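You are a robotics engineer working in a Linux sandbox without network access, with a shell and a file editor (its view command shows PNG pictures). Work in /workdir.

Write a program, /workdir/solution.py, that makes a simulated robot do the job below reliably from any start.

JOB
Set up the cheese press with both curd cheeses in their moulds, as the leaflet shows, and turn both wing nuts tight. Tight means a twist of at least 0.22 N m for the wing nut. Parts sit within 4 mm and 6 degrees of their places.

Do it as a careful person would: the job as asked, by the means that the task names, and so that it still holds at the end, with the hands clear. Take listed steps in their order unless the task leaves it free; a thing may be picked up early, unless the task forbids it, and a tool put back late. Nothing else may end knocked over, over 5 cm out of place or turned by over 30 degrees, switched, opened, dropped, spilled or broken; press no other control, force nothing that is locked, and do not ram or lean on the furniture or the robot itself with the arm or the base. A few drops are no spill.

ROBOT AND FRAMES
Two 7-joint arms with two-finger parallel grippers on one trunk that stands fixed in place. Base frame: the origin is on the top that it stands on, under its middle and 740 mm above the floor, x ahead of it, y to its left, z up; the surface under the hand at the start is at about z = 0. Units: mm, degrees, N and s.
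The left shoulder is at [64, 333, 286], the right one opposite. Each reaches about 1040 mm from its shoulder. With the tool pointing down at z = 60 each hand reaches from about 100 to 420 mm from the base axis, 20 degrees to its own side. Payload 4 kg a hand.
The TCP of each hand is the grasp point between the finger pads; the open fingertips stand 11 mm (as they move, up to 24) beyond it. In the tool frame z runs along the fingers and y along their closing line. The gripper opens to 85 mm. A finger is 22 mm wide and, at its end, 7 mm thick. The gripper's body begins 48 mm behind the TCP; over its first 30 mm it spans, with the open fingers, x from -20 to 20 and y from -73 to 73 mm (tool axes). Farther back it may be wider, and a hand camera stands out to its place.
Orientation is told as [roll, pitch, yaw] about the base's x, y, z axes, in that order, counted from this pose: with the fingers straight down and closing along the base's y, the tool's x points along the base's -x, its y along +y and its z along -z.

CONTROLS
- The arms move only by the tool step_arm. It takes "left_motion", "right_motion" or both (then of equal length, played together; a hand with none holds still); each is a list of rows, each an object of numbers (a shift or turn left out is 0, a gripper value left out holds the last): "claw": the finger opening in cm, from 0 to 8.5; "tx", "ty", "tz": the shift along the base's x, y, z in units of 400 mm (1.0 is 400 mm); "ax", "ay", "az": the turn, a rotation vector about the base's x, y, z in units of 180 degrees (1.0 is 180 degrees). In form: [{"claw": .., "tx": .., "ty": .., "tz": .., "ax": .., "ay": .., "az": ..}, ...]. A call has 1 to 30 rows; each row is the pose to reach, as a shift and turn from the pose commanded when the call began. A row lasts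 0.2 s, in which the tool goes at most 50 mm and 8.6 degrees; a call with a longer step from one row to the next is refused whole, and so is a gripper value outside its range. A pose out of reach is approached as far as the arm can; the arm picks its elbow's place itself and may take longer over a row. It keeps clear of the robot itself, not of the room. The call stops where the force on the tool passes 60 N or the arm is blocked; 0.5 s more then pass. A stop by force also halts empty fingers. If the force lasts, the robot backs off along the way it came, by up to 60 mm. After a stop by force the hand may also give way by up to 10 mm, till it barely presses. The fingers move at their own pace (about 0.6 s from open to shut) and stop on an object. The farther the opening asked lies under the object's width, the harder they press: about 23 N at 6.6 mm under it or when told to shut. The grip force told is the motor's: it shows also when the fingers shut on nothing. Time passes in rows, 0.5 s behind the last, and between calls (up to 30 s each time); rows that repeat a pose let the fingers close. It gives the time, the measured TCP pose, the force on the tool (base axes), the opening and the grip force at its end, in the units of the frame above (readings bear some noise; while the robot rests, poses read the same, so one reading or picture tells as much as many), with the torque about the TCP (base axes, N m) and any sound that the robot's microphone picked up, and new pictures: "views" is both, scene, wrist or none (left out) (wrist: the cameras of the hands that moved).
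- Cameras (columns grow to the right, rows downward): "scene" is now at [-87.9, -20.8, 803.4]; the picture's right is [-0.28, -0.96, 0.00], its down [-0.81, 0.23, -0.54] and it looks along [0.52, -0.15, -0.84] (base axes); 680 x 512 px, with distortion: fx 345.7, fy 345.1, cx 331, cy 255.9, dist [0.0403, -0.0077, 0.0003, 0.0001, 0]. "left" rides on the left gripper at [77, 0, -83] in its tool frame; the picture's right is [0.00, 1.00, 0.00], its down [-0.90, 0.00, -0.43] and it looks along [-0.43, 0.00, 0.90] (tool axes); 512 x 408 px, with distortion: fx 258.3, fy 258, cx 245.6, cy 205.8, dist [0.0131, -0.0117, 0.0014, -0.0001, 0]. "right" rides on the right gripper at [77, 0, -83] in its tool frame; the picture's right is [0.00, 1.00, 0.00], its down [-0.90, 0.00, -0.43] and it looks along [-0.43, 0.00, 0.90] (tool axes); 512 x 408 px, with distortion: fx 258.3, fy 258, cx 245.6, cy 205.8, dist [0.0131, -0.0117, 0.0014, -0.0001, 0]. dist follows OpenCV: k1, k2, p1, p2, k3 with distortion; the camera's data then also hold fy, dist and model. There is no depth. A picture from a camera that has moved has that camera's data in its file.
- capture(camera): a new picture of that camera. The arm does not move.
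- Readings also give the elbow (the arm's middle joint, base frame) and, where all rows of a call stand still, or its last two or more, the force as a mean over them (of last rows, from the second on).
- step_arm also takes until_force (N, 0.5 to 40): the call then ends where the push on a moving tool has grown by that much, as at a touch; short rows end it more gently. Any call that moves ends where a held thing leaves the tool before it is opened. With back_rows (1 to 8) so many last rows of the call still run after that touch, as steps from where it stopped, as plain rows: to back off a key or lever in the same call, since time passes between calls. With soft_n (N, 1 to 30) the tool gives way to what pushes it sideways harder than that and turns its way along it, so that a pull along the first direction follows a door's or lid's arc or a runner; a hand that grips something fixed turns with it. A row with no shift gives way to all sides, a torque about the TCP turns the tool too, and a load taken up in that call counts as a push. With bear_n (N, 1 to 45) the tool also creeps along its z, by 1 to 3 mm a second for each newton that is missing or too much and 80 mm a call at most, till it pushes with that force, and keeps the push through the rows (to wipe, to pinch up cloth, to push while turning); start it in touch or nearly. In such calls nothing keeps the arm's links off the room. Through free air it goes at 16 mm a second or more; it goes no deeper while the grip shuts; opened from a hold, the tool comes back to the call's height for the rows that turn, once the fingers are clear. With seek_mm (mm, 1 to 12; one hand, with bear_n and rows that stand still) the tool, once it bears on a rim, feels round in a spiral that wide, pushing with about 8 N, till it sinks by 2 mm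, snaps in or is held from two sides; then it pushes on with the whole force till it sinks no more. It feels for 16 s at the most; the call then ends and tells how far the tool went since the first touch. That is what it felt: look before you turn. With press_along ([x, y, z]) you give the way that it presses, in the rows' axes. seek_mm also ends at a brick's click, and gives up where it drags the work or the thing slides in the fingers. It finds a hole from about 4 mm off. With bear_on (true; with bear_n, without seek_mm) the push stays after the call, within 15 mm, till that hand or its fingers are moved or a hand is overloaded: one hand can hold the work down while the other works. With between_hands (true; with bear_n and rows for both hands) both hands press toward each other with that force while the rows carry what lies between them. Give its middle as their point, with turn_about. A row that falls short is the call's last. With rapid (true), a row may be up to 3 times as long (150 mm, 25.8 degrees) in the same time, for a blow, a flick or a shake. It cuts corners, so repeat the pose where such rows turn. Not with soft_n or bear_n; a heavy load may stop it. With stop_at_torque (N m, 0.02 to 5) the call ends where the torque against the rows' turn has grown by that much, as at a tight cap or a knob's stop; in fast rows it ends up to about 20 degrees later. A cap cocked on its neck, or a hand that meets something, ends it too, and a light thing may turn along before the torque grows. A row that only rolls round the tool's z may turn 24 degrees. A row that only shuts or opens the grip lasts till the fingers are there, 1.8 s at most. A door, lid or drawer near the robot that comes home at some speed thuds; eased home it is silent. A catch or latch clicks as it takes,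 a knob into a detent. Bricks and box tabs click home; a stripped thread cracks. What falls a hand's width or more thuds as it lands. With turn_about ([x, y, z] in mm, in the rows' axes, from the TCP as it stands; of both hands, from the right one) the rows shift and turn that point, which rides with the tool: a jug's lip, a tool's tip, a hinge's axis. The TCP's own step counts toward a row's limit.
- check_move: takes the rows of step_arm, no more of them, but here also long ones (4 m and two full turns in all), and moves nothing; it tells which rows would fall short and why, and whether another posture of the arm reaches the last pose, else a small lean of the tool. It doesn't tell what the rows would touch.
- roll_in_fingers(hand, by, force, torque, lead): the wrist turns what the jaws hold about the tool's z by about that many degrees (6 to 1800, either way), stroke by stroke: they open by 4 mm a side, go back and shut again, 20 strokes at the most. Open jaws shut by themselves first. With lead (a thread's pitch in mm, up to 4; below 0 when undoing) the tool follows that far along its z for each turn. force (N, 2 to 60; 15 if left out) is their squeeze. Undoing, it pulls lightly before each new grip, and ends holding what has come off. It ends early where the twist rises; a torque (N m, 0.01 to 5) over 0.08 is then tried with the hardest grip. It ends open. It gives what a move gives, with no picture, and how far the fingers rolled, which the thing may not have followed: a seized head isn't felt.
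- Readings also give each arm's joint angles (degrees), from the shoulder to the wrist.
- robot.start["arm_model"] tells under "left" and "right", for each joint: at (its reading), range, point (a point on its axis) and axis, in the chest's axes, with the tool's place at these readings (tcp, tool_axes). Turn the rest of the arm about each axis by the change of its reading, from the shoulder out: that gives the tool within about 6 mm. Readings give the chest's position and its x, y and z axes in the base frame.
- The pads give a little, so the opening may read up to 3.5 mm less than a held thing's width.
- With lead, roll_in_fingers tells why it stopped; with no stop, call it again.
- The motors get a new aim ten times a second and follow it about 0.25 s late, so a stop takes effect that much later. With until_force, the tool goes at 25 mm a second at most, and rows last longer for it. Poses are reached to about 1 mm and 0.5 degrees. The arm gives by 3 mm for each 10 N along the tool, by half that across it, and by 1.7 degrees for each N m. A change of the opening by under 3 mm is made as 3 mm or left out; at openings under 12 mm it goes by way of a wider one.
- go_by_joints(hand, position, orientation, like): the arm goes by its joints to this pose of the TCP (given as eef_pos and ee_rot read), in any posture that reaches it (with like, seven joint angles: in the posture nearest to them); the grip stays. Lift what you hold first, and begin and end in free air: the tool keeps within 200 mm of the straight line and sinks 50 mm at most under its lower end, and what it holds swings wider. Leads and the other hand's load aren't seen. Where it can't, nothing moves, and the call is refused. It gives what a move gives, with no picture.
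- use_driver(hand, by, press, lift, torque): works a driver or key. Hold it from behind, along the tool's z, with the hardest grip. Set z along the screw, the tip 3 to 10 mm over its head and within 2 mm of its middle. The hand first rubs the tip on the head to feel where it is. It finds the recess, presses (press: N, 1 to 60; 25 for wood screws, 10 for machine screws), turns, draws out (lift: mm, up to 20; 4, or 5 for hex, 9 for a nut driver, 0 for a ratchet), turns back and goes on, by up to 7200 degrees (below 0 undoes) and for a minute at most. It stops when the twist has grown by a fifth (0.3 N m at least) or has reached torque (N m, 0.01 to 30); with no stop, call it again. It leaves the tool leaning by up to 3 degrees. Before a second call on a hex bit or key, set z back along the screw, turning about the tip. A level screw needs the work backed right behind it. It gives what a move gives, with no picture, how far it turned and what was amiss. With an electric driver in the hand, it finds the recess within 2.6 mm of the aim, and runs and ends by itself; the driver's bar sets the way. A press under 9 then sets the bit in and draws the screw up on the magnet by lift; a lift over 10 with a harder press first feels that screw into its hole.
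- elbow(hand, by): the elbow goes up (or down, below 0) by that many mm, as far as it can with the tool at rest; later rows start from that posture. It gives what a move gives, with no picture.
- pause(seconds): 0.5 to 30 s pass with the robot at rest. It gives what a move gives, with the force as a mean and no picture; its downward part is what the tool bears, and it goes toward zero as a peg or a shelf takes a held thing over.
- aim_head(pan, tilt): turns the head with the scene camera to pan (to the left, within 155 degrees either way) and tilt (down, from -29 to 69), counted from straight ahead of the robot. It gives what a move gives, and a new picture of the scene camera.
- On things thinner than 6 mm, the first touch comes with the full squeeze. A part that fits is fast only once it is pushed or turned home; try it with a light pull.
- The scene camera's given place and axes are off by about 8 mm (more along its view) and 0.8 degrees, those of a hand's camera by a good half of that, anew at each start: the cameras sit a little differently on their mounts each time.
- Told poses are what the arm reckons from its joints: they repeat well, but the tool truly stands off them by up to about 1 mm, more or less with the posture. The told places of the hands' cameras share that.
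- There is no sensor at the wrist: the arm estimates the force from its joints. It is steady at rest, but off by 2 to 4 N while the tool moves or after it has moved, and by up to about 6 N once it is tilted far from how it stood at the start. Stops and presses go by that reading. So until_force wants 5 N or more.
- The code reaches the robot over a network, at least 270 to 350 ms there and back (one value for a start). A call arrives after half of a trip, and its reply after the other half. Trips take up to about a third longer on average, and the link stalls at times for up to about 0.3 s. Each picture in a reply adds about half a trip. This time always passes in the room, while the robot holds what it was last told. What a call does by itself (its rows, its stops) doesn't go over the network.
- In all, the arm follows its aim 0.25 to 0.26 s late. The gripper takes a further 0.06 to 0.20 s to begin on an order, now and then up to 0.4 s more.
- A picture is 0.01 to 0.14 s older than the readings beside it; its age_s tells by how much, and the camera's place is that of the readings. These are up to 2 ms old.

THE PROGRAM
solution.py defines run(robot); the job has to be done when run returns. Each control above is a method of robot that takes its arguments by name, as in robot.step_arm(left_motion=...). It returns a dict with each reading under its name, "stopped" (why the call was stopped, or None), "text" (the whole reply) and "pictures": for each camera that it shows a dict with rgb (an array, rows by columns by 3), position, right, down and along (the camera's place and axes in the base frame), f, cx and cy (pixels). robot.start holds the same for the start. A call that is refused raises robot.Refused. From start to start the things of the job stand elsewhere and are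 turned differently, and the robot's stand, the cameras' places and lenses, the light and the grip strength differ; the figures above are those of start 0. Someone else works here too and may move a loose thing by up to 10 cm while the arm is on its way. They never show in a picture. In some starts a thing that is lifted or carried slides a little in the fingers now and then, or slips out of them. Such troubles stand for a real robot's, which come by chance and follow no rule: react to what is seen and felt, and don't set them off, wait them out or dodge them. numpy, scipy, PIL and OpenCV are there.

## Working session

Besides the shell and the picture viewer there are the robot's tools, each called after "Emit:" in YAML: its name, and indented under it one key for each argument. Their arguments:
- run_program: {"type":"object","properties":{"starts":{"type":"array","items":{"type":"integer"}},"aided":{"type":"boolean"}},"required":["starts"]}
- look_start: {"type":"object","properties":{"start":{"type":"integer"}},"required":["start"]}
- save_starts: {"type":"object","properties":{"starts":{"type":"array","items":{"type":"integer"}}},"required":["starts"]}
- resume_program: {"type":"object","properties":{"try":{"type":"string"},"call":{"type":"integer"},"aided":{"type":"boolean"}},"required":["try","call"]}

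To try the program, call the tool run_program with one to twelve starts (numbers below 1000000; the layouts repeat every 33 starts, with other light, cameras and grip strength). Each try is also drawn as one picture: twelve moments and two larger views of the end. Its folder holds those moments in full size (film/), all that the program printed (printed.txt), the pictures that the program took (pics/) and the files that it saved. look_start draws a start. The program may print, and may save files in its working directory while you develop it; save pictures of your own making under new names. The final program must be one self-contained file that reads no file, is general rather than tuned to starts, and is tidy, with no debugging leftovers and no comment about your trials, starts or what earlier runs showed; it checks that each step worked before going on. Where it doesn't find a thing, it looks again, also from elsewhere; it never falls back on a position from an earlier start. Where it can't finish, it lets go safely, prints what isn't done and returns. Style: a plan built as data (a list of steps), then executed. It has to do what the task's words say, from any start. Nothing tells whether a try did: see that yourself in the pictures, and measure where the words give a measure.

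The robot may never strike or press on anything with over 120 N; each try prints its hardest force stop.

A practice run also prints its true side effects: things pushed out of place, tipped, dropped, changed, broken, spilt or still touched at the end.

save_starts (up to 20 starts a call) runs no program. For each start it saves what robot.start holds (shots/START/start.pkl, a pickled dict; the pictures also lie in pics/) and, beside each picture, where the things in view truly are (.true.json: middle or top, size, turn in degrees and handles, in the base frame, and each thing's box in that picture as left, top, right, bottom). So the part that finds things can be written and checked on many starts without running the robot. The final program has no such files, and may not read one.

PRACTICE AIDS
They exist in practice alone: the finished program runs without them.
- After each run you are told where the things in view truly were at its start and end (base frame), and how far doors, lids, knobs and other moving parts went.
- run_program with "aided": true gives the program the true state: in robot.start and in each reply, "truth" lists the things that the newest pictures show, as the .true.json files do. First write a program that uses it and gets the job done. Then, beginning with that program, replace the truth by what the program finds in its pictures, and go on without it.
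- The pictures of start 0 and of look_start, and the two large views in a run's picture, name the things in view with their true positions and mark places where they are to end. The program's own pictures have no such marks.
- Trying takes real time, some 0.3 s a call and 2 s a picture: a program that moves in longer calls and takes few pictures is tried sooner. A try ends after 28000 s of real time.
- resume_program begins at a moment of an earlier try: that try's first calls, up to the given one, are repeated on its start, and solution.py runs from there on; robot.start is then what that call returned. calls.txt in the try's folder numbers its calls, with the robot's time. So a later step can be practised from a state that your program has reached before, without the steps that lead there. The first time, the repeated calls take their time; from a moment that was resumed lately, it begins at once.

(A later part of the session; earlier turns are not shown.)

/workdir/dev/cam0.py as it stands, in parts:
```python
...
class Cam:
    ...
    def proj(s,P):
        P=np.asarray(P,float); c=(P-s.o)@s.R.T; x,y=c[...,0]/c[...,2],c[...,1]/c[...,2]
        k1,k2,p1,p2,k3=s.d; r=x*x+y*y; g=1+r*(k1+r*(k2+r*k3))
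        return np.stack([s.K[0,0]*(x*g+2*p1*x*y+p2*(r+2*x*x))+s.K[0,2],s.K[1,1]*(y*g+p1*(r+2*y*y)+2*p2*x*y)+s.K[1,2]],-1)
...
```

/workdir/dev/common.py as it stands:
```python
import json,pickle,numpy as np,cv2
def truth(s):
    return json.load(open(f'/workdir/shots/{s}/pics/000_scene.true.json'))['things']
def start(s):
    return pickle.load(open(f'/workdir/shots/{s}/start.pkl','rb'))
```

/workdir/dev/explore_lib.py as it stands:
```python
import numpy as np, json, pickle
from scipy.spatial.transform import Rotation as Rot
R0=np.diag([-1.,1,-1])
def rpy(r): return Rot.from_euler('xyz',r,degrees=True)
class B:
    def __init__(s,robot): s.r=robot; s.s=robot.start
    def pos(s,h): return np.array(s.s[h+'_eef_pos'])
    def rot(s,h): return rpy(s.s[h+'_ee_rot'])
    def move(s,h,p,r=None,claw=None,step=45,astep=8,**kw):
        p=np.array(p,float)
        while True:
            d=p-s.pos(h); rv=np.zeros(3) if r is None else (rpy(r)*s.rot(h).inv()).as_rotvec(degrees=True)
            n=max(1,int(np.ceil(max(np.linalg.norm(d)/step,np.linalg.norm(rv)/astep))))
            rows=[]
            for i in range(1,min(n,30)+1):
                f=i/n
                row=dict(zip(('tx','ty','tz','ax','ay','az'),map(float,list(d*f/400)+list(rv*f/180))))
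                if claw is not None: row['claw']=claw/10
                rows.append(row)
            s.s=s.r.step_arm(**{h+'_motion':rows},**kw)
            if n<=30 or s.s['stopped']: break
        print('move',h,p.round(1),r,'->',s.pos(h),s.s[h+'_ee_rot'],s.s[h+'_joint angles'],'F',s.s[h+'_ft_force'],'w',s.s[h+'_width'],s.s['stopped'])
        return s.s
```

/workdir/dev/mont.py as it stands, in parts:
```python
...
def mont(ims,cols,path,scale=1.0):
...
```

View /workdir/v/a.png

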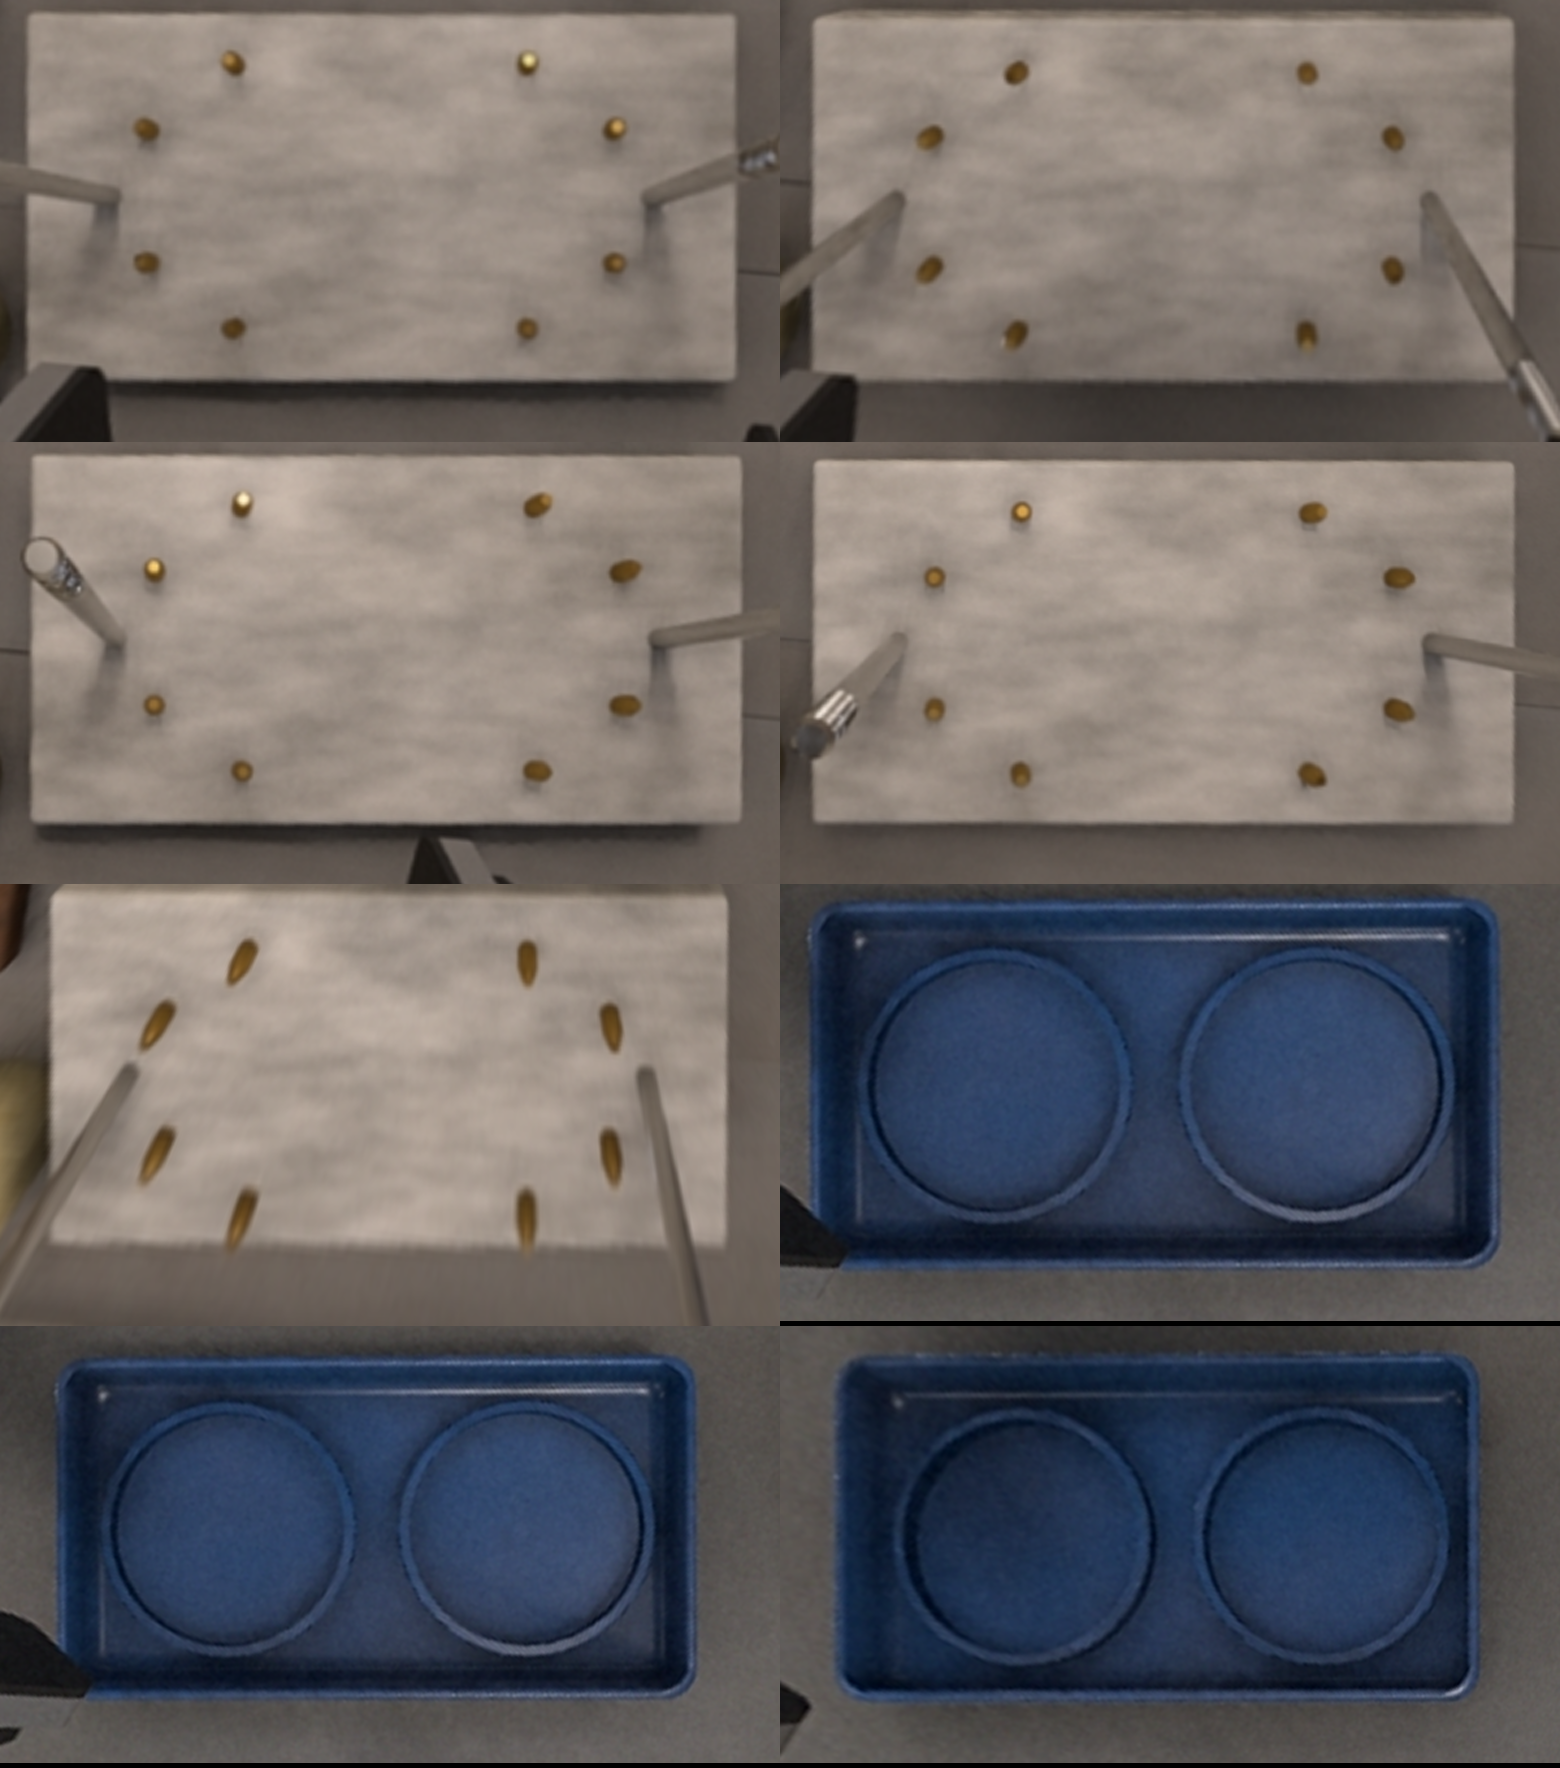

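```bash
cd /workdir && cat > dev/kin0.py <<'E'
class Chain:
    def __init__(s,model,chest):
        s.q0=np.array(model['at']); s.lim=np.array(model['range']); s.pt=np.array(model['point'])+chest
        s.ax=np.array(model['axis']); s.ax/=np.linalg.norm(s.ax,axis=1)[:,None]
        s.tcp=np.array(model['tcp'])+chest; s.R=np.array(model['tool_axes']).T
        s.K=np.array([np.cross(np.eye(3),a) for a in s.ax])
    def fk(s,q):
        q=np.atleast_2d(q); d=np.radians(q-s.q0); n=len(q)
        R=np.tile(np.eye(3),(n,1,1)); t=np.zeros((n,3)); pts=[]; axs=[]
        for i in range(7):
            pts.append(R@s.pt[i]+t); axs.append(R@s.ax[i])
            J=np.eye(3)+np.sin(d[:,i])[:,None,None]*s.K[i]+(1-np.cos(d[:,i]))[:,None,None]*(s.K[i]@s.K[i])
            R=R@J; t=pts[-1]-R@s.pt[i]
        return R@s.tcp+t,R@s.R,np.stack(pts,1),np.stack(axs,1)
    def ik(s,p,R,j3=0):
        best=None
        a=np.degrees(np.arctan2(p[1]-s.pt[0][1],p[0]-s.pt[0][0]))
        q=np.array([[sg*a,30,j3,90,j5,60,j7] for sg in (1,-1) for j5 in (-40,40) for j7 in (-120,0,120)],float)
        for it in range(80):
            P,Rr,pts,axs=s.fk(q)
            e=np.c_[p-P,200*Rot.from_matrix(R@Rr.transpose(0,2,1)).as_rotvec()]
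            J=np.concatenate([np.cross(axs,P[:,None]-pts),200*axs],2).transpose(0,2,1); J[:,:,2]=0
            dq=(J.transpose(0,2,1)@np.linalg.solve(J@J.transpose(0,2,1)+400*np.eye(6),e[...,None]))[...,0]
            dq=np.degrees(dq); dq*=np.minimum(1,25/np.abs(dq).max(1))[:,None]
            q=np.clip(q+dq,s.lim[:,0]+2,s.lim[:,1]-2)
        c=np.linalg.norm(e,axis=1)*100+np.abs(q[:,4])+np.abs(q[:,0])+(q[:,1]<-20)*300
        return q[c.argmin()],np.linalg.norm(e[c.argmin()])
def torpy(R): return [float(x) for x in Rot.from_matrix(R@R0).as_euler('xyz',degrees=True)]
def gbj(b,h,p,R):
    q,e=b.ch[h].ik(np.array(p,float),R)
    t0=b.s['time']; q0=np.array(b.s[h+'_joint angles'])
    if e>3: print('noik',h,p,e); return False
    try: b.s=b.r.go_by_joints(hand=h,position=[float(x) for x in p],orientation=torpy(R),like=[float(x) for x in q])
    except b.r.Refused as ex: print('REFUSED',h,p,q.round(),ex); return False
    q1=np.array(b.s[h+'_joint angles'])
    print('gbj',h,'dt %.1f'%(b.s['time']-t0),'dq %.0f'%np.abs(q1-q0).max(),'q',q1,'qerr',(q1-q).round(1),'perr',(b.pos(h)-p).round(1),'fk',(b.ch[h].fk(q1)[0][0]-b.pos(h)).round(1),b.s['stopped'])
    return True
LOG=[]
def look(b,h,tgt,dist,tilt,yaw,tag):
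    R=rpy([0,tilt,yaw]).as_matrix()@R0
    cam=np.array(tgt)-dist*(R@np.array([-0.43,0,0.903]))
    tcp=cam-R@np.array([77,0,-83.])
    if gbj(b,h,tcp,R): snap(b,h,tag)
def snap(b,h,tag):
    r=b.r.capture(camera=h)
    LOG.append((tag,r['pictures'][h],h,{k:v for k,v in b.s.items() if k not in('pictures','text','truth')},r.get('truth')))
def setup(robot):
    b=B(robot); b.ch={h:Chain(robot.start['arm_model'][h],np.array(robot.start['chest position'])) for h in ('left','right')}
    return b
E
cat dev/explore_lib.py dev/kin0.py > solution.py; cat >> solution.py <<'E'
def run(robot):
    b=setup(robot)
    D=lambda y:rpy([0,0,y]).as_matrix()@R0
    gbj(b,'right',[350,-450,300],D(90))
    print(b.s['text'])
    gbj(b,'left',[350,400,300],D(-90))
    for h,yaws,home in (('left',(-60,-100,-150,170,120,60),([350,400,300],-90)),('right',(60,100,150,-170,-120,-60),([350,-450,300],90))):
        for y in yaws:
            T=[t for t in b.r.capture(camera='scene')['truth'] if 'base' in t['name']][0] if y==yaws[0] or y==yaws[1] else T
            look(b,h,T['centre'][:2]+[20],300,0,y,'base')
        for y in yaws[:2]:
            look(b,h,T['centre'][:2]+[20],330,-20,y,'base')
        gbj(b,h,home[0],D(home[1]))
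    # the hand from the side
    gbj(b,'right',[400,-150,250],D(0))
    look(b,'left',[400,-150,310],260,-60,-90,'hand')
    gbj(b,'right',[400,-150,250],D(90)); snap(b,'left','hand')
    b.s=robot.step_arm(right_motion=[{'claw':4}]*5); snap(b,'left','hand')
    b.s=robot.step_arm(right_motion=[{'claw':0}]*5); snap(b,'left','hand');snap(b,'right','own')
    gbj(b,'right',[400,-150,250],D(-90)); snap(b,'left','hand')
    gbj(b,'right',[400,-450,300],D(90))
    look(b,'left',[60,-330,170],520,-45,-125,'robot')
    look(b,'left',[0,0,150],380,-45,-130,'robot')
    look(b,'left',[0,0,400],450,-70,-130,'robot')
    look(b,'left',[0,0,150],400,-45,-100,'robot')
    pickle.dump(LOG,open('log.pkl','wb'))
E
```

```text
(no output)
```

Emit:
run_program:
  starts: [12]
  aided: true

```text
start 12: the program ran to its end; ended at 172 s after 56 calls; force stops 0; side effects: none; picture: runs/005_start12/film.png
truly, at the start (base frame, mm): cheese press base middle [342.0, -89.0, 80.0], turned -172.0 degrees; whey tray middle [430.0, 165.0, 9.0], turned -92.0 degrees; wooden press bar middle [484.0, -401.0, 8.0], turned -92.0 degrees; red top bar middle [555.0, -403.0, 6.0], turned 89.0 degrees; cheese mould middle [580.0, -76.0, 24.0], turned -139.0 degrees; curd cheese middle [705.0, -388.0, 17.0], turned 66.0 degrees; wooden follower middle [693.0, 281.0, 14.0], turned -133.0 degrees; press spring middle [271.0, -311.0, 12.0], turned -30.0 degrees; cheese mould middle [535.0, 180.0, 24.0], turned 104.0 degrees; curd cheese middle [491.0, -627.0, 17.0], turned 149.0 degrees; wooden follower middle [670.0, 179.0, 14.0], turned 15.0 degrees; press spring middle [236.0, -427.0, 12.0], turned 176.0 degrees; wing nut middle [339.0, 390.0, 9.0], turned 118.0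 degrees; wing nut middle [347.0, 190.0, 9.0], turned -84.0 degrees; curd board middle [400.0, -365.0, 5.0], turned -90.0 degrees; cheese press leaflet middle [750.0, -87.0, 133.0], turned -92.0 degrees
truly, at the end (base frame, mm): cheese press base middle [342.0, -89.0, 80.0], turned -172.0 degrees; whey tray middle [430.0, 165.0, 9.0], turned -92.0 degrees; wooden press bar middle [484.0, -401.0, 8.0], turned -92.0 degrees; red top bar middle [555.0, -403.0, 6.0], turned 89.0 degrees; cheese mould middle [580.0, -76.0, 24.0], turned -139.0 degrees; curd cheese middle [705.0, -388.0, 17.0], turned 66.0 degrees; wooden follower middle [693.0, 281.0, 14.0], turned -133.0 degrees; press spring middle [271.0, -311.0, 12.0], turned -30.0 degrees; cheese mould middle [535.0, 180.0, 24.0], turned 104.0 degrees; curd cheese middle [491.0, -627.0, 17.0], turned 149.0 degrees; wooden follower middle [670.0, 179.0, 14.0], turned 15.0 degrees; press spring middle [236.0, -427.0, 12.0], turned 176.0 degrees; wing nut middle [347.0, 190.0, 9.0], turned -84.0 degrees; curd board middle [400.0, -365.0, 5.0], turned -90.0 degrees
113.5] qerr [-1.3  0.2 -1.5 -0.2  0.4  0.1 -0.6] perr [0.2 0.1 0.3] fk [ 0.5 -0.2 -0.3] None
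gbj right dt 4.1 dq 50 q [ 32.   17.8  -1.6 104.9   0.7  57.6 -63.9] qerr [-1.1  0.3 -1.6 -0.3  0.7  0.3 -0.8] perr [-0.   0.4 -0.6] fk [ 0.1 -0.3 -0.1] None
gbj right dt 3.3 dq 37 q [ 36.3  20.6  -0.7 100.5   0.5  58.9 -27.2] qerr [-0.4  0.1 -0.7 -0.1  0.5  0.  -0.5] perr [ 0.4  0.1 -0.1] fk [0.3 0.1 0. ] None
gbj right dt 3.8 dq 44 q [41.3 21.2 -1.9 99.6  0.8 59.4 16.3] qerr [-1.4  0.3 -1.9 -0.3  0.8  0.3 -1. ] perr [ 0.  -0.2 -0.2] fk [0.5 0.4 0.1] None
gbj right dt 4.3 dq 54 q [ 45.1  16.8  -3.6 106.2   1.2  57.   70.6] qerr [-2.9  0.2 -3.6 -0.3  1.2  0.1 -1.4] perr [ 0.2  0.1 -0. ] fk [0.6 0.3 0.4] None
gbj right dt 10.7 dq 183 q [   8.7   -9.2   -2.2  141.1  -25.4   37.6 -112. ] qerr [-2.4  0.2 -2.2 -0.3 -0.2  0.3  0.3] perr [ 0.4 -0.1  0.4] fk [ 0.6  0.2 -0.2] None
gbj right dt 3.9 dq 47 q [  0.7  12.2   0.3 119.1 -24.4  55.  -65.2] qerr [ 0.2  0.3  0.3 -0.2 -0.   0.2  0.1] perr [ 0.2 -0.2 -0.4] fk [ 0.2 -0.2 -0.5] None
gbj right dt 2.8 dq 24 q [-17.5   1.7   5.8 106.2  -0.4  72.  -66.6] qerr [ 5.2 -0.3  5.8  0.2 -0.4 -0.1  0.7] perr [-0.7 -0.7  0.2] fk [ 0.2 -0.1  0.1] None
gbj right dt 12.1 dq 218 q [ 25.9  14.   -2.1 101.5   0.4  64.6 151.8] qerr [-1.8  0.2 -2.1 -0.1  0.4  0.  -0.5] perr [ 0.   0.2 -0.6] fk [ 0.2 -0.4 -0. ] None
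gbj left dt 4.5 dq 69 q [  7.5  12.8  -3.4 113.4 -69.3  64.5 -61.5] qerr [-2.8  0.2 -3.4 -0.3  0.6 -0.6 -0.5] perr [0.  0.2 0.3] fk [-0.3 -0.3 -0.1] None
gbj right dt 15.1 dq 269 q [  29.6   13.6    2.4  101.8   -0.6   64.4 -116.8] qerr [ 1.9 -0.2  2.4  0.2 -0.6 -0.2  0.9] perr [ 0.1 -0.4  0.6] fk [ 0.2  0.  -0.3] None
gbj right dt 11.0 dq 178 q [ 26.5  13.8  -1.6 101.6   0.5  64.4  61.6] qerr [-1.2 -0.  -1.6  0.   0.5 -0.2 -0.7] perr [ 0.3 -0.2  0.1] fk [0.2 0.5 0.1] None
gbj right dt 8.2 dq 131 q [-16.5   8.    3.7  99.3  -0.5  72.6 -69.4] qerr [ 3.2 -0.2  3.7  0.3 -0.5 -0.2  0.9] perr [-0.1 -0.2 -0.4] fk [-0.2 -0.2 -0.2] None
gbj left dt 2.3 dq 24 q [ 26.8  13.5   0.3 102.2 -45.8  77.5 -65.6] qerr [ 0.3 -0.1  0.3  0.1 -0.1 -0.2  0.2] perr [-0.  -0.2 -0.2] fk [ 0.6 -0.2  0.1] None
gbj left dt 3.3 dq 35 q [ -1.7   1.1   4.7 131.9 -29.4  83.7 -30.6] qerr [ 4.7 -0.2  4.7  0.1 -0.  -0.  -0.2] perr [-0.   0.2  0.1] fk [ 0.3 -0.3 -0.3] None
noik left [220.92285899 263.28561089 401.11802302] 31.28339139222718
REFUSED left [ 45.82440844 259.88313449 279.54196231] [-81. -13.   0. 142.   1.  96.   1.] it found no way there; nothing moved
```

```bash
cd /workdir/dev && grep -n "joints allow\|REFUSED\|noik" ../runs/005_start12/printed.txt | cut -c1-200; python3 -c "
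from cam0 import *; from mont import *; from common import *
L=pickle.load(open('../runs/005_start12/log.pkl','rb'))
print([l[0] for l in L])
mont([l[1]['rgb'][::-1,::-1] for l in L if l[0]!='base'],4,'../v/a.png',1.0)
"
```

```text
24:noik left [316.       -43.966679 207.9     ] 8.415445558967535
49:noik left [220.92285899 263.28561089 401.11802302] 31.28339139222718
50:REFUSED left [ 45.82440844 259.88313449 279.54196231] [-81. -13.   0. 142.   1.  96.   1.] it found no way there; nothing moved
['base', 'base', 'base', 'base', 'base', 'base', 'base', 'base', 'base', 'base', 'base', 'base', 'base', 'base', 'base', 'hand', 'hand', 'hand', 'hand', 'own', 'hand', 'robot', 'robot']
```

View /workdir/v/a.png

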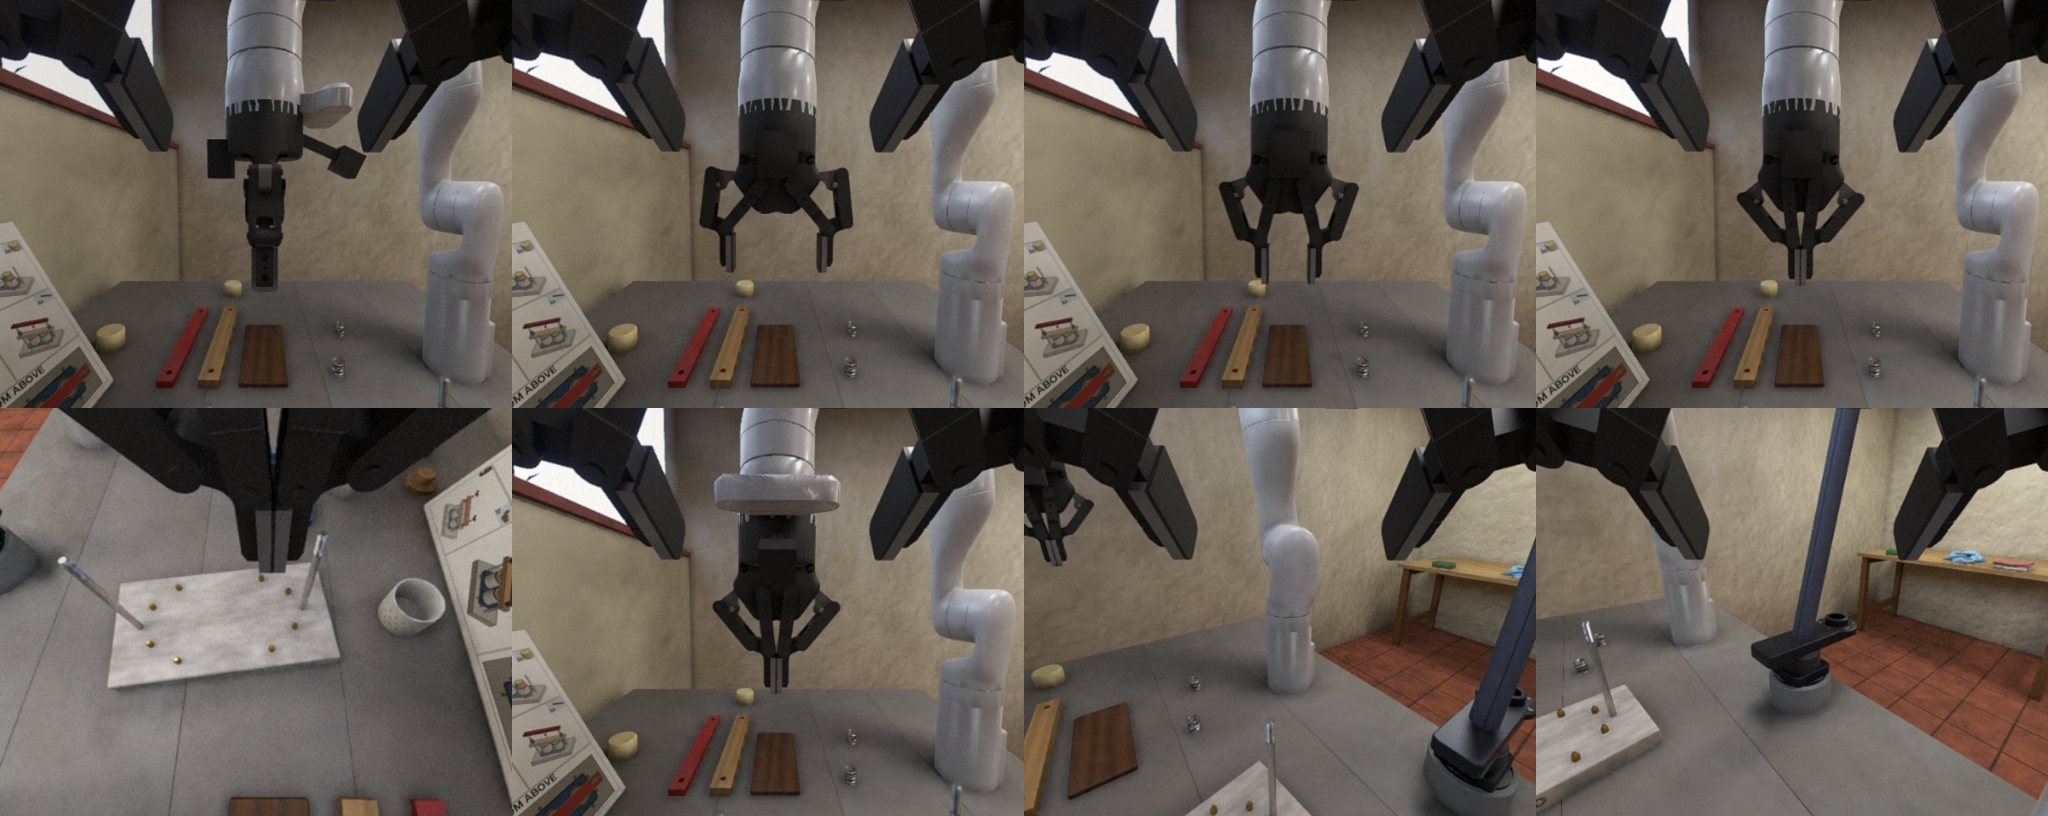

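```bash
cd /workdir/dev && cat >> cam0.py <<'E'
def plane(c,o,e1,e2,xr,yr,ppm,grid=20,gain=1.0):
    X,Y=np.meshgrid(np.arange(xr[0],xr[1],1/ppm),np.arange(yr[1],yr[0],-1/ppm))
    P=np.array(o)+X[...,None]*np.array(e1)+Y[...,None]*np.array(e2)
    m=c.proj(P).astype(np.float32); im=cv2.remap(c.rgb,m[...,0],m[...,1],cv2.INTER_CUBIC)
    im=(255*(im/255.)**gain).astype(np.uint8)
    if grid:
        ov=im.copy()
        for x in range(-2000,2000,grid):
            if xr[0]<=x<xr[1]: u=int((x-xr[0])*ppm); cv2.line(ov,(u,0),(u,im.shape[0]),(0,255,0),1); cv2.putText(im,str(x),(u-8,10),0,.3,(255,255,0))
            if yr[0]<x<=yr[1]: v=int((yr[1]-x)*ppm); cv2.line(ov,(0,v),(im.shape[1],v),(0,255,0),1); cv2.putText(im,str(x),(0,v+3),0,.3,(255,255,0))
        im=cv2.addWeighted(im,.8,ov,.2,0)
    return im
E
python3 -c "
from cam0 import *; from mont import *; from common import *
L=pickle.load(open('../runs/005_start12/log.pkl','rb'))
L=[l for l in L if l[0]!='base']
ims=[plane(Cam(L[k][1]),L[k][3]['right_eef_pos'],[-1,0,0],[0,0,1],(-110,110),(-40,200),2,gain=.6) for k in (0,1,2,3)]
ims.append(plane(Cam(L[7][1]),[0,0,0],[-1,0,0],[0,0,1],(-140,150),(-20,330),1.4,gain=.6))
ims.append(plane(Cam(L[6][1]),[60,-330,0],[-.83,.55,0],[0,0,1],(-140,150),(-20,420),1.1,gain=.8))
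ims.append(plane(Cam(L[0][1]),[60,-330,0],[-.83,-.55,0],[0,0,1],(-140,150),(-20,420),1.1,gain=.8))
ims.append(plane(Cam(L[7][1]),[0,0,0],[-.8,.6,0],[0,0,1],(-140,150),(-20,330),1.4,gain=.6))
print(Cam(L[7][1]).o,Cam(L[6][1]).o,Cam(L[0][1]).o,L[7][3]['head pan, tilt'])
mont(ims,4,'../v/a.png',1.0)
"
```

```text
[230.5 274.2 277.5] [341.1  71.4 343.8] [400.2 109.2 330.9] [-10.7, 50.2]
```

View /workdir/v/a.png

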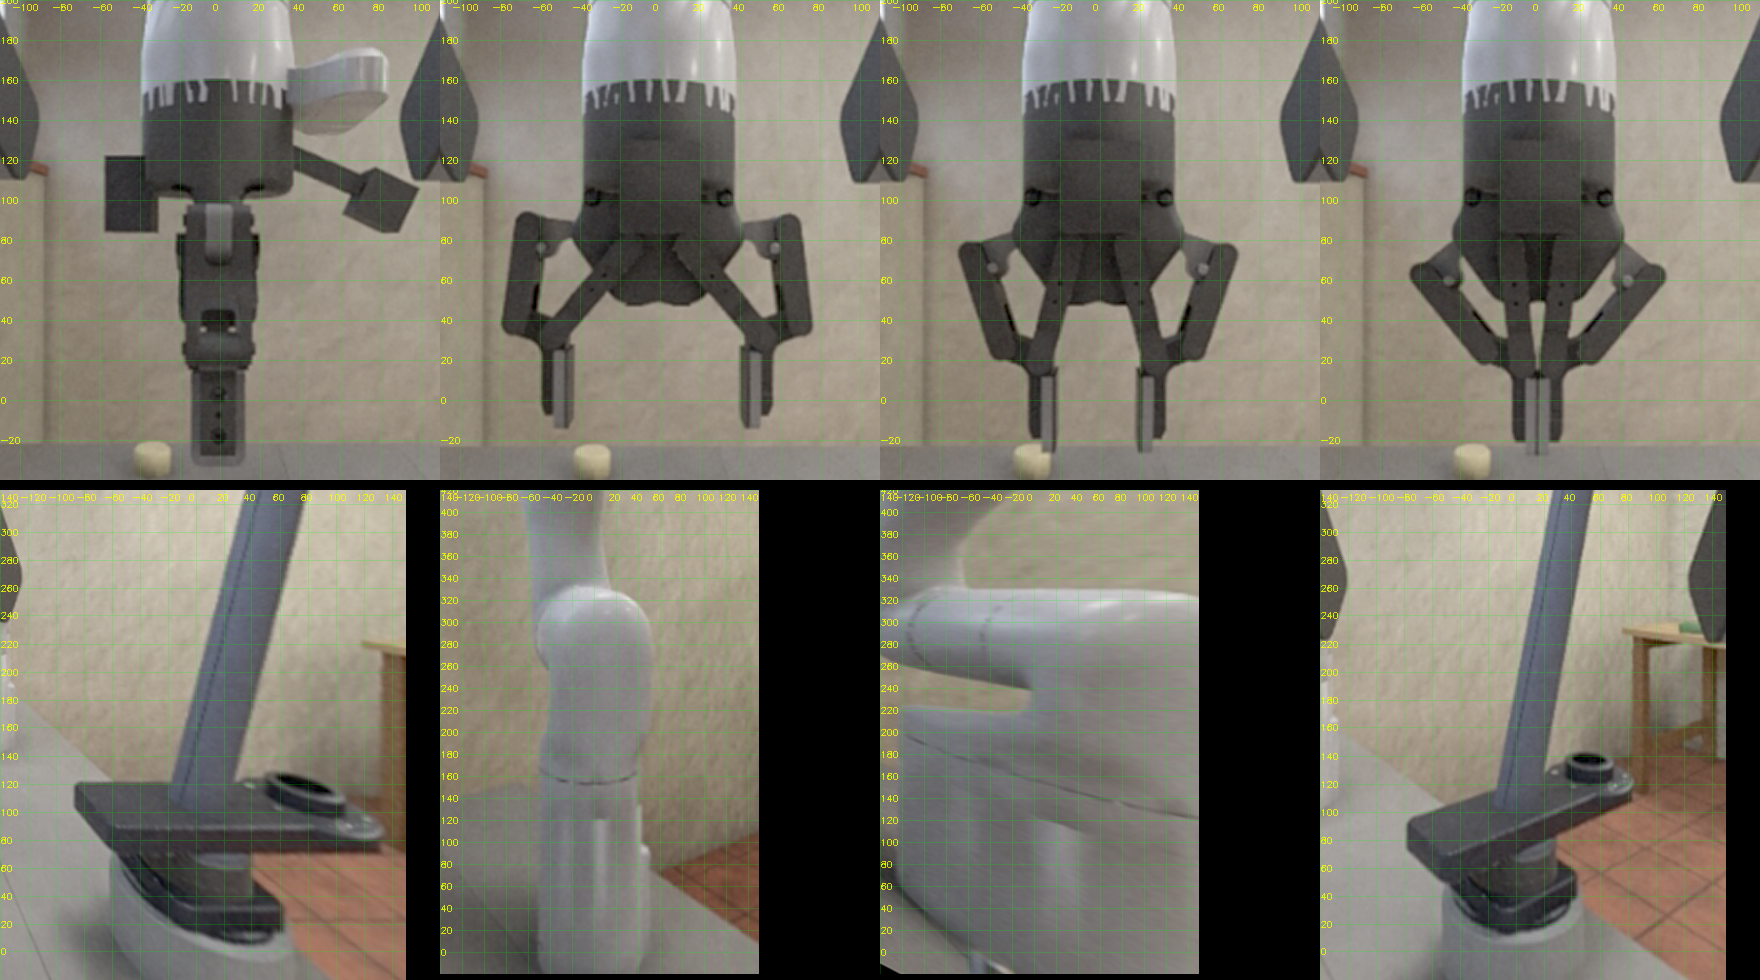

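```bash
cd /workdir/dev && cat > ba0.py <<'E'
from cam0 import *; from mont import *; from common import *
from scipy.optimize import least_squares
from scipy.spatial.transform import Rotation as Rot
L=[l for l in pickle.load(open('../runs/005_start12/log.pkl','rb')) if l[0]=='base']
C=[Cam(l[1]) for l in L]
def pins(g): 
    a,b,c,d,z=g
    return np.array([[s*a,t*b,z] for s in(-1,1) for t in(-1,1)]+[[s*c,t*d,z] for s in(-1,1) for t in(-1,1)])
def place(P,b): return P@Rot.from_euler('z',b[2],degrees=True).as_matrix().T+[b[0],b[1],0]
g0=[88,25,55,50,25]; b0=[342,-89,-172]
obs=[]
for k,c in enumerate(C):
    f=c.rgb.astype(float)
    uv=c.proj(place(pins(g0),b0))
    for i,p in enumerate(uv):
        ok=True
        for it,r in enumerate((11,8,8)):
            x,y=np.round(p).astype(int)
            if not(r<x<511-r and r<y<407-r): ok=False;break
            w=f[y-r:y+r+1,x-r:x+r+1]; bg=np.median(w.reshape(-1,3),0)
            a=(w[...,0]/bg[0]-w[...,2]/bg[2]); 
            if a.max()<.15 or bg.mean()<70: ok=False;break
            m=np.clip((a/np.percentile(a[a>.3*a.max()],50)-.2)/.6,0,1)
            yy,xx=np.mgrid[-r:r+1,-r:r+1]; p=np.array([x+(m*xx).sum()/m.sum(),y+(m*yy).sum()/m.sum()])
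        if ok: obs.append((k,i,p,m.sum()))
print(len(obs))
def res(x,show=False):
    out=[]
    for k,i,p,_ in obs:
        h=L[k][2]=='right'; m=x[:6] if h else x[6:12]; b=x[12:15] if h else x[15:18]
        c=C[k]; o,R=c.o,c.R
        c.o=o+m[:3]@R; c.R=Rot.from_rotvec(m[3:],degrees=True).as_matrix().T@R
        out.append(c.proj(place(pins(x[18:23])[i]+[0,0,x[23]*h],b))-p); c.o,c.R=o,R
    return np.array(out) if show else np.r_[np.ravel(out),x[:12]*np.tile([.05]*3+[.5]*3,2)*.2]
r=least_squares(res,np.r_[np.zeros(12),b0,b0,g0,0],loss='soft_l1',f_scale=.4)
np.set_printoptions(precision=2,suppress=True,linewidth=150)
print(r.x[:6],r.x[6:12],r.x[12:15],r.x[15:18],r.x[18:]); e=res(r.x,True)
print(np.sqrt(np.diag(np.linalg.inv(r.jac.T@r.jac)))*.3)
for k in range(len(C)):
    ee=e[[o[0]==k for o in obs]]; print(k,L[k][2],len(ee),np.median(ee,0),ee.std(0),L[k][3][L[k][2]+'_joint angles'])
E
python3 ba0.py
```

```text
119
[ 2.09 -0.29 10.33 -0.05  0.26  0.14] [ 2.76  0.74 -0.89  0.22 -0.79  0.29] [ 343.4   -89.88 -172.18] [ 342.82  -89.17 -172.68] [88.04 25.08 55.34 49.73 27.1  -0.03]
[0.94 0.53 3.25 0.11 0.18 0.29 1.13 0.66 3.38 0.13 0.21 0.33 0.05 0.06 0.34 0.06 0.07 0.38 0.95 0.28 0.6  0.54 0.51 0.64]
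0 left 8 [-0.03  0.16] [0.08 0.25] [51.0, 26.9, -0.8, 90.3, 0.4, 62.9, -132.0]
1 left 8 [ 0.06 -0.16] [0.48 0.41] [49.5, 32.1, -0.9, 81.3, 0.5, 66.7, -80.6]
2 left 7 [-0.07 -0.05] [0.15 0.1 ] [51.7, 36.2, -0.6, 74.0, 0.5, 70.0, -42.4]
3 left 8 [-0.05 -0.01] [0.1  0.06] [55.6, 38.0, -1.3, 70.7, 1.0, 71.3, 2.7]
4 left 8 [0.13 0.14] [0.07 0.11] [59.0, 34.5, -3.4, 77.2, 2.1, 68.4, 57.4]
5 left 8 [-0.17 -0.09] [0.09 0.13] [58.6, 4.7, 6.5, 128.2, -6.3, 27.3, -167.2]
6 left 8 [0.06 0.12] [0.07 0.09] [28.7, 17.4, -0.4, 111.3, -26.1, 47.5, -92.0]
7 right 8 [-0.02 -0.05] [0.1  0.17] [36.3, 9.3, -1.3, 116.5, 0.6, 54.3, -157.7]
8 right 8 [-0.06  0.11] [0.09 0.16] [31.6, 12.4, -1.5, 112.4, 0.4, 55.3, -113.5]
9 right 8 [0.04 0.11] [0.13 0.13] [32.0, 17.8, -1.6, 104.9, 0.7, 57.6, -63.9]
10 right 8 [ 0.07 -0.03] [0.21 0.14] [36.3, 20.6, -0.7, 100.5, 0.5, 58.9, -27.2]
11 right 8 [0.06 0.14] [0.13 0.27] [41.3, 21.2, -1.9, 99.6, 0.8, 59.4, 16.3]
12 right 8 [-0.05 -0.06] [0.09 0.19] [45.1, 16.8, -3.6, 106.2, 1.2, 57.0, 70.6]
13 right 8 [0.03 0.05] [0.08 0.09] [8.7, -9.2, -2.2, 141.1, -25.4, 37.6, -112.0]
14 right 8 [-0.03 -0.04] [0.11 0.09] [0.7, 12.2, 0.3, 119.1, -24.4, 55.0, -65.2]
```

```bash
cd /workdir/dev; ls -l --time-style=full-iso ../runs/005_start12/solution.py ../runs/005_start12/log.pkl ../runs/005_start12/film.png ../solution.py; python3 -c "
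from cam0 import *; from mont import *; from common import *
ims=[]
for s in (0,2,11,13,14,16):
    T=truth(s); l=[t for t in T if 'leaf' in t['name']][0]; y=round(l['yaw']/45)*45
    a=np.radians(y); e1=np.array([np.cos(a),np.sin(a),0]); e2=np.array([-np.sin(a),np.cos(a),0])
    ims.append(plane(Cam(start(s)['pictures']['scene']),l['centre'][:2]+[0],e1,e2,(-900,1100),(-1000,400),.33,grid=200))
mont(ims,3,'../v/a.png')
allp=[]
for s in range(33):
    T=truth(s); l=[t for t in T if 'leaf' in t['name']][0]; y=round(l['yaw']/45)*45
    a=np.radians(y); E=np.array([[np.cos(a),np.sin(a)],[-np.sin(a),np.cos(a)]])
    P=np.array([E@(np.array(t['centre'][:2])-l['centre'][:2]) for t in T if t is not l]); allp.append(P)
    print(s,y,l['yaw']-y,(E@-np.array(l['centre'][:2])).round(),end=' | ')
P=np.vstack(allp); print(P.min(0),P.max(0))
"
cat > drift.py <<'E'
import re,sys
exec(open('explore_lib.py').read()); exec(open('kin0.py').read())
from common import *
st=start(1); ch={h:Chain(st['arm_model'][h],np.array(st['chest position'])) for h in('left','right')}
q={h:np.array(st[h+'_joint angles']) for h in ch}
for ln in list(open('../runs/004_start1/printed.txt'))[:46]:
    if not ln.startswith('move'): continue
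    h=ln.split()[1]; q1=np.array(eval(re.findall(r'\[[^\]]*\]',ln)[-2])); c=ch[h]
    P0,Ra,_,_=c.fk(q[h]); P1,Rb,_,_=c.fk(q1); x=q[h].copy(); rv=Rot.from_matrix(Rb[0]@Ra[0].T).as_rotvec()
    for f in np.linspace(0,1,200)[1:]:
        P,R,pts,axs=c.fk(x); e=np.r_[P0[0]+f*(P1[0]-P0[0])-P[0],200*(Rot.from_rotvec(rv*f)*Rot.from_matrix(Ra[0]@R[0].T)).as_rotvec()]
        J=np.concatenate([np.cross(axs,P[:,None]-pts),200*axs],2)[0].T; x+=np.degrees(np.linalg.pinv(J)@e)
    if abs(q1-q[h]).max()>25: print(h,q[h],q1,(x-q1).round())
    q[h]=q1
E
python3 drift.py
```

```text
-rw-r--r-- 1 agent agent  1316873 1970-01-01 00:00:00.000000000 +0000 ../runs/005_start12/film.png
-rw-r--r-- 1 agent agent 14499597 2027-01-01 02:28:42.970086389 +0000 ../runs/005_start12/log.pkl
-rw-r--r-- 1 agent agent     5428 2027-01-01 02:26:20.478187134 +0000 ../runs/005_start12/solution.py
-rw-r--r-- 1 agent agent     5428 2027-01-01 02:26:07.253948702 +0000 ../solution.py
0 -90 1.0 [-255. -746.] | 1 -90 -1.0 [ -14. -737.] | 2 -135 2.0 [ 346. -547.] | 3 -135 0.0 [ 301. -528.] | 4 -90 -4.0 [ -83. -632.] | 5 -135 0.0 [ 330. -539.] | 6 -90 3.0 [  -0. -688.] | 7 -135 1.0 [ 288. -538.] | 8 -90 1.0 [-201. -740.] | 9 -90 -1.0 [ -69. -638.] | 10 -90 1.0 [-125. -595.] | 11 -135 0.0 [ 385. -433.] | 12 -90 -2.0 [ -87. -750.] | 13 -45 3.0 [-325. -474.] | 14 -45 -2.0 [-273. -543.] | 15 -90 1.0 [ -59. -746.] | 16 0 -2.0 [-601. -332.] | 17 -90 -2.0 [ -95. -664.] | 18 -90 -7.0 [ -35. -708.] | 19 -90 -1.0 [ -96. -648.] | 20 -90 2.0 [ -96. -736.] | 21 -90 0.0 [ -74. -749.] | 22 -90 -4.0 [ -95. -690.] | 23 -135 2.0 [ 280. -530.] | 24 -135 2.0 [ 339. -543.] | 25 -90 -7.0 [-214. -638.] | 26 -135 1.0 [ 347. -490.] | 27 -90 -3.0 [ -82. -686.] | 28 -90 -2.0 [  -8. -740.] | 29 -135 -7.0 [ 275. -531.] | 30 -90 -2.0 [ -29. -679.]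 | 31 -135 -3.0 [ 313. -496.] | 32 -90 0.0 [-150. -679.] | [-564. -544.] [593.26258942   1.        ]
right [-37.7  36.6 -80.4  88.   36.2  85.7 136.4] [-70.8  35.  -94.9  99.7  35.   84.6 151.1] [ 0.  0. -0.  0.  0.  0. -1.]
left [  4.7  22.  -33.   89.1  12.3  72.6 140.4] [  2.2   9.7 -21.8  97.9   3.8  72.9  94.9] [ 0. -0.  0.  0. -0. -0.  0.]
left [  2.2   9.7 -21.8  97.9   3.8  72.9  94.9] [-22.9  37.5 -19.9 106.  -10.2  53.7 132.6] [ 0. -0.  0.  0. -0.  0.  0.]
left [-22.9  37.5 -19.9 106.  -10.2  53.7 132.6] [  8.2  22.8  -6.7 119.7   4.1  37.9 102.5] [-2.  0. -3. -0.  2.  0. -2.]
left [  8.2  22.8  -6.7 119.7   4.1  37.9 102.5] [ 72.   34.7  22.5 120.2  28.9  44.9  44.8] [ -7.  -1. -10.  -0.   6.   3.  -7.]
left [ 73.4  18.7  23.  112.1  27.7  66.4  54.7] [ -4.9  43.1  -2.8  62.2 -18.4  88.9 125.6] [  8.   0.  18.   1. -10.   3.   7.]
left [ 16.   39.8   7.3  88.9  -6.   51.5 113.3] [52.2 40.  28.6 96.5 13.5 46.1 80.4] [-1. -0. -1. -0.  1.  0. -1.]
left [60.6 36.5 33.9 90.7 17.6 60.1 78.9] [-17.6  29.4  31.3  91.2 -19.4  88.4 173.5] [ 0.  0.  0.  0. -0.  0.  0.]
left [-17.6  29.4  31.3  91.2 -19.4  88.4 173.5] [-40.3  43.9  -3.4 100.2  -8.1  59.7 163. ] [ 19.   2.  30.   1. -20.   6.  20.]
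left [-40.3  43.9  -3.4 100.2  -8.1  59.7 163. ] [-29.1  26.3  -1.3 125.7   1.4  27.6 146.6] [ 3. -0.  4.  0. -3.  0.  4.]
left [-29.1  26.3  -1.3 125.7   1.4  27.6 146.6] [ 16.2  23.6  34.2 144.7  15.4   2.1 119.1] [ 0.  0.  0.  0. -2. -0.  2.]
left [ 16.2  23.6  34.2 144.7  15.4   2.1 119.1] [ 31.6  -5.3  39.1 129.6  26.   45.7 111.1] [ 0. -0.  0.  0.  0.  0. -0.]
left [ 31.6  -5.3  39.1 129.6  26.   45.7 111.1] [ -4.3  45.1  27.7  61.4 -32.2  99.  149.2] [ 2.  1.  4.  0. -2.  1.  1.]
left [ -4.7  58.7  24.7  72.8 -37.2  77.2 158.9] [ 15.6  45.9  34.   95.5 -32.5  48.9 152.1] [-0. -0. -0. -0.  0. -0. -0.]
left [ 15.6  45.9  34.   95.5 -32.5  48.9 152.1] [ 16.7  34.5  20.  139.7   7.3 -27.3 159.2] [-14.  -1. -19.  -0. -21.  -1.  23.]
left [ 16.7  34.5  20.  139.7   7.3 -27.3 159.2] [ 21.1   5.5  27.2 102.6  -2.4  72.6 126.7] [ 9.  0. 11.  0. -1.  0.  1.]
right [-70.5  35.  -94.8  99.6  35.   84.7 151. ] [-38.9  68.5 -60.6  83.9  49.3  87.1 150. ] [-0.  0. -0. -0.  0.  0. -0.]
right [-38.9  68.5 -60.6  83.9  49.3  87.1 150. ] [-54.   55.8 -67.  113.8  63.1  58.6 135.2] [-0.  0. -0. -0.  0.  0. -0.]
right [-54.   55.8 -67.  113.8  63.1  58.6 135.2] [-69.2  51.5 -70.3 144.9 114.4  42.5  90.1] [-0.  0. -0. -0. -0.  0.  0.]
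right [-69.2  51.5 -70.3 144.9 114.4  42.5  90.1] [ -94.8   38.6 -107.   129.8   58.3   48.4  136.8] [-1. -1.  1. -0. -1. -1.  1.]
right [ -94.8   38.6 -107.   129.8   58.3   48.4  136.8] [ -2.2  63.4 -58.8  36.5  37.  116.5 148. ] [-1.  1. -5. -0.  4.  1. -2.]
right [ -5.9  73.  -56.6  50.6  40.6  97.7 145.2] [-16.7  55.5 -59.1  91.1  51.8  64.2 124.5] [ 0. -0.  0.  0. -0. -0.  0.]
right [-16.7  55.5 -59.1  91.1  51.8  64.2 124.5] [ -6.5  40.3 -48.8 136.6 115.1  49.   44.1] [-1.  0. -1. -0. -0.  1.  0.]
right [ -6.5  40.3 -48.8 136.6 115.1  49.   44.1] [-28.7  19.9 -70.6 126.   73.2  40.2  87.1] [ 6. -4. 10.  0. -4. -6.  4.]
right [-28.7  19.9 -70.6 126.   73.2  40.2  87.1] [ -1.1  63.4 -30.2  22.2  22.9 118.  168.9] [ -3.   4. -30.  -0.  26.   3.  -6.]
right [ -2.9  75.7 -28.6  30.   23.6 102.2 168.8] [-14.1  52.2 -34.2  80.9  32.2  56.6 152.2] [ 2. -1.  4.  0. -4. -1.  2.]
right [-14.1  52.2 -34.2  80.9  32.2  56.6 152.2] [ 36.4  39.5  40.8 132.1  43.6 -27.6 123.3] [-4. -2. -5. -0. -5.  2.  6.]
right [ 36.4  39.5  40.8 132.1  43.6 -27.6 123.3] [-17.5  13.9 -29.3 120.1  42.9  17.6 133.3] [ 1. -0.  2.  0. -1. -0.  1.]
right [-17.5  13.9 -29.3 120.1  42.9  17.6 133.3] [ 26.   62.1 -17.3  21.8   0.9 117.  143.3] [ -3.   2. -20.  -0.  17.   1.  -5.]
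right [ 26.   62.1 -17.4  21.9   1.  116.9 143.3] [ 31.   30.2 -17.1  80.8   8.9  70.4 131. ] [ 0. -0.  0.  0. -0. -0.  0.]
right [ 30.9  30.4 -17.1  80.6   8.8  70.6 131.2] [ 14.6  54.4 -17.7  41.4   2.9 107.9 152.5] [ 0. -0.  1.  0. -0. -0.  0.]
right [ 14.3  56.1 -17.7  46.6   3.8 101.4 152.6] [ 16.5  33.2 -15.7  82.2   9.2  65.6 146.9] [-1.  0. -1. -0.  1.  0. -1.]
right [ 16.5  33.2 -15.7  82.2   9.2  65.6 146.9] [ 69.1  19.2  22.2 132.1  93.   26.   43.9] [-5. -0. -6. -0. -0.  2.  0.]
```

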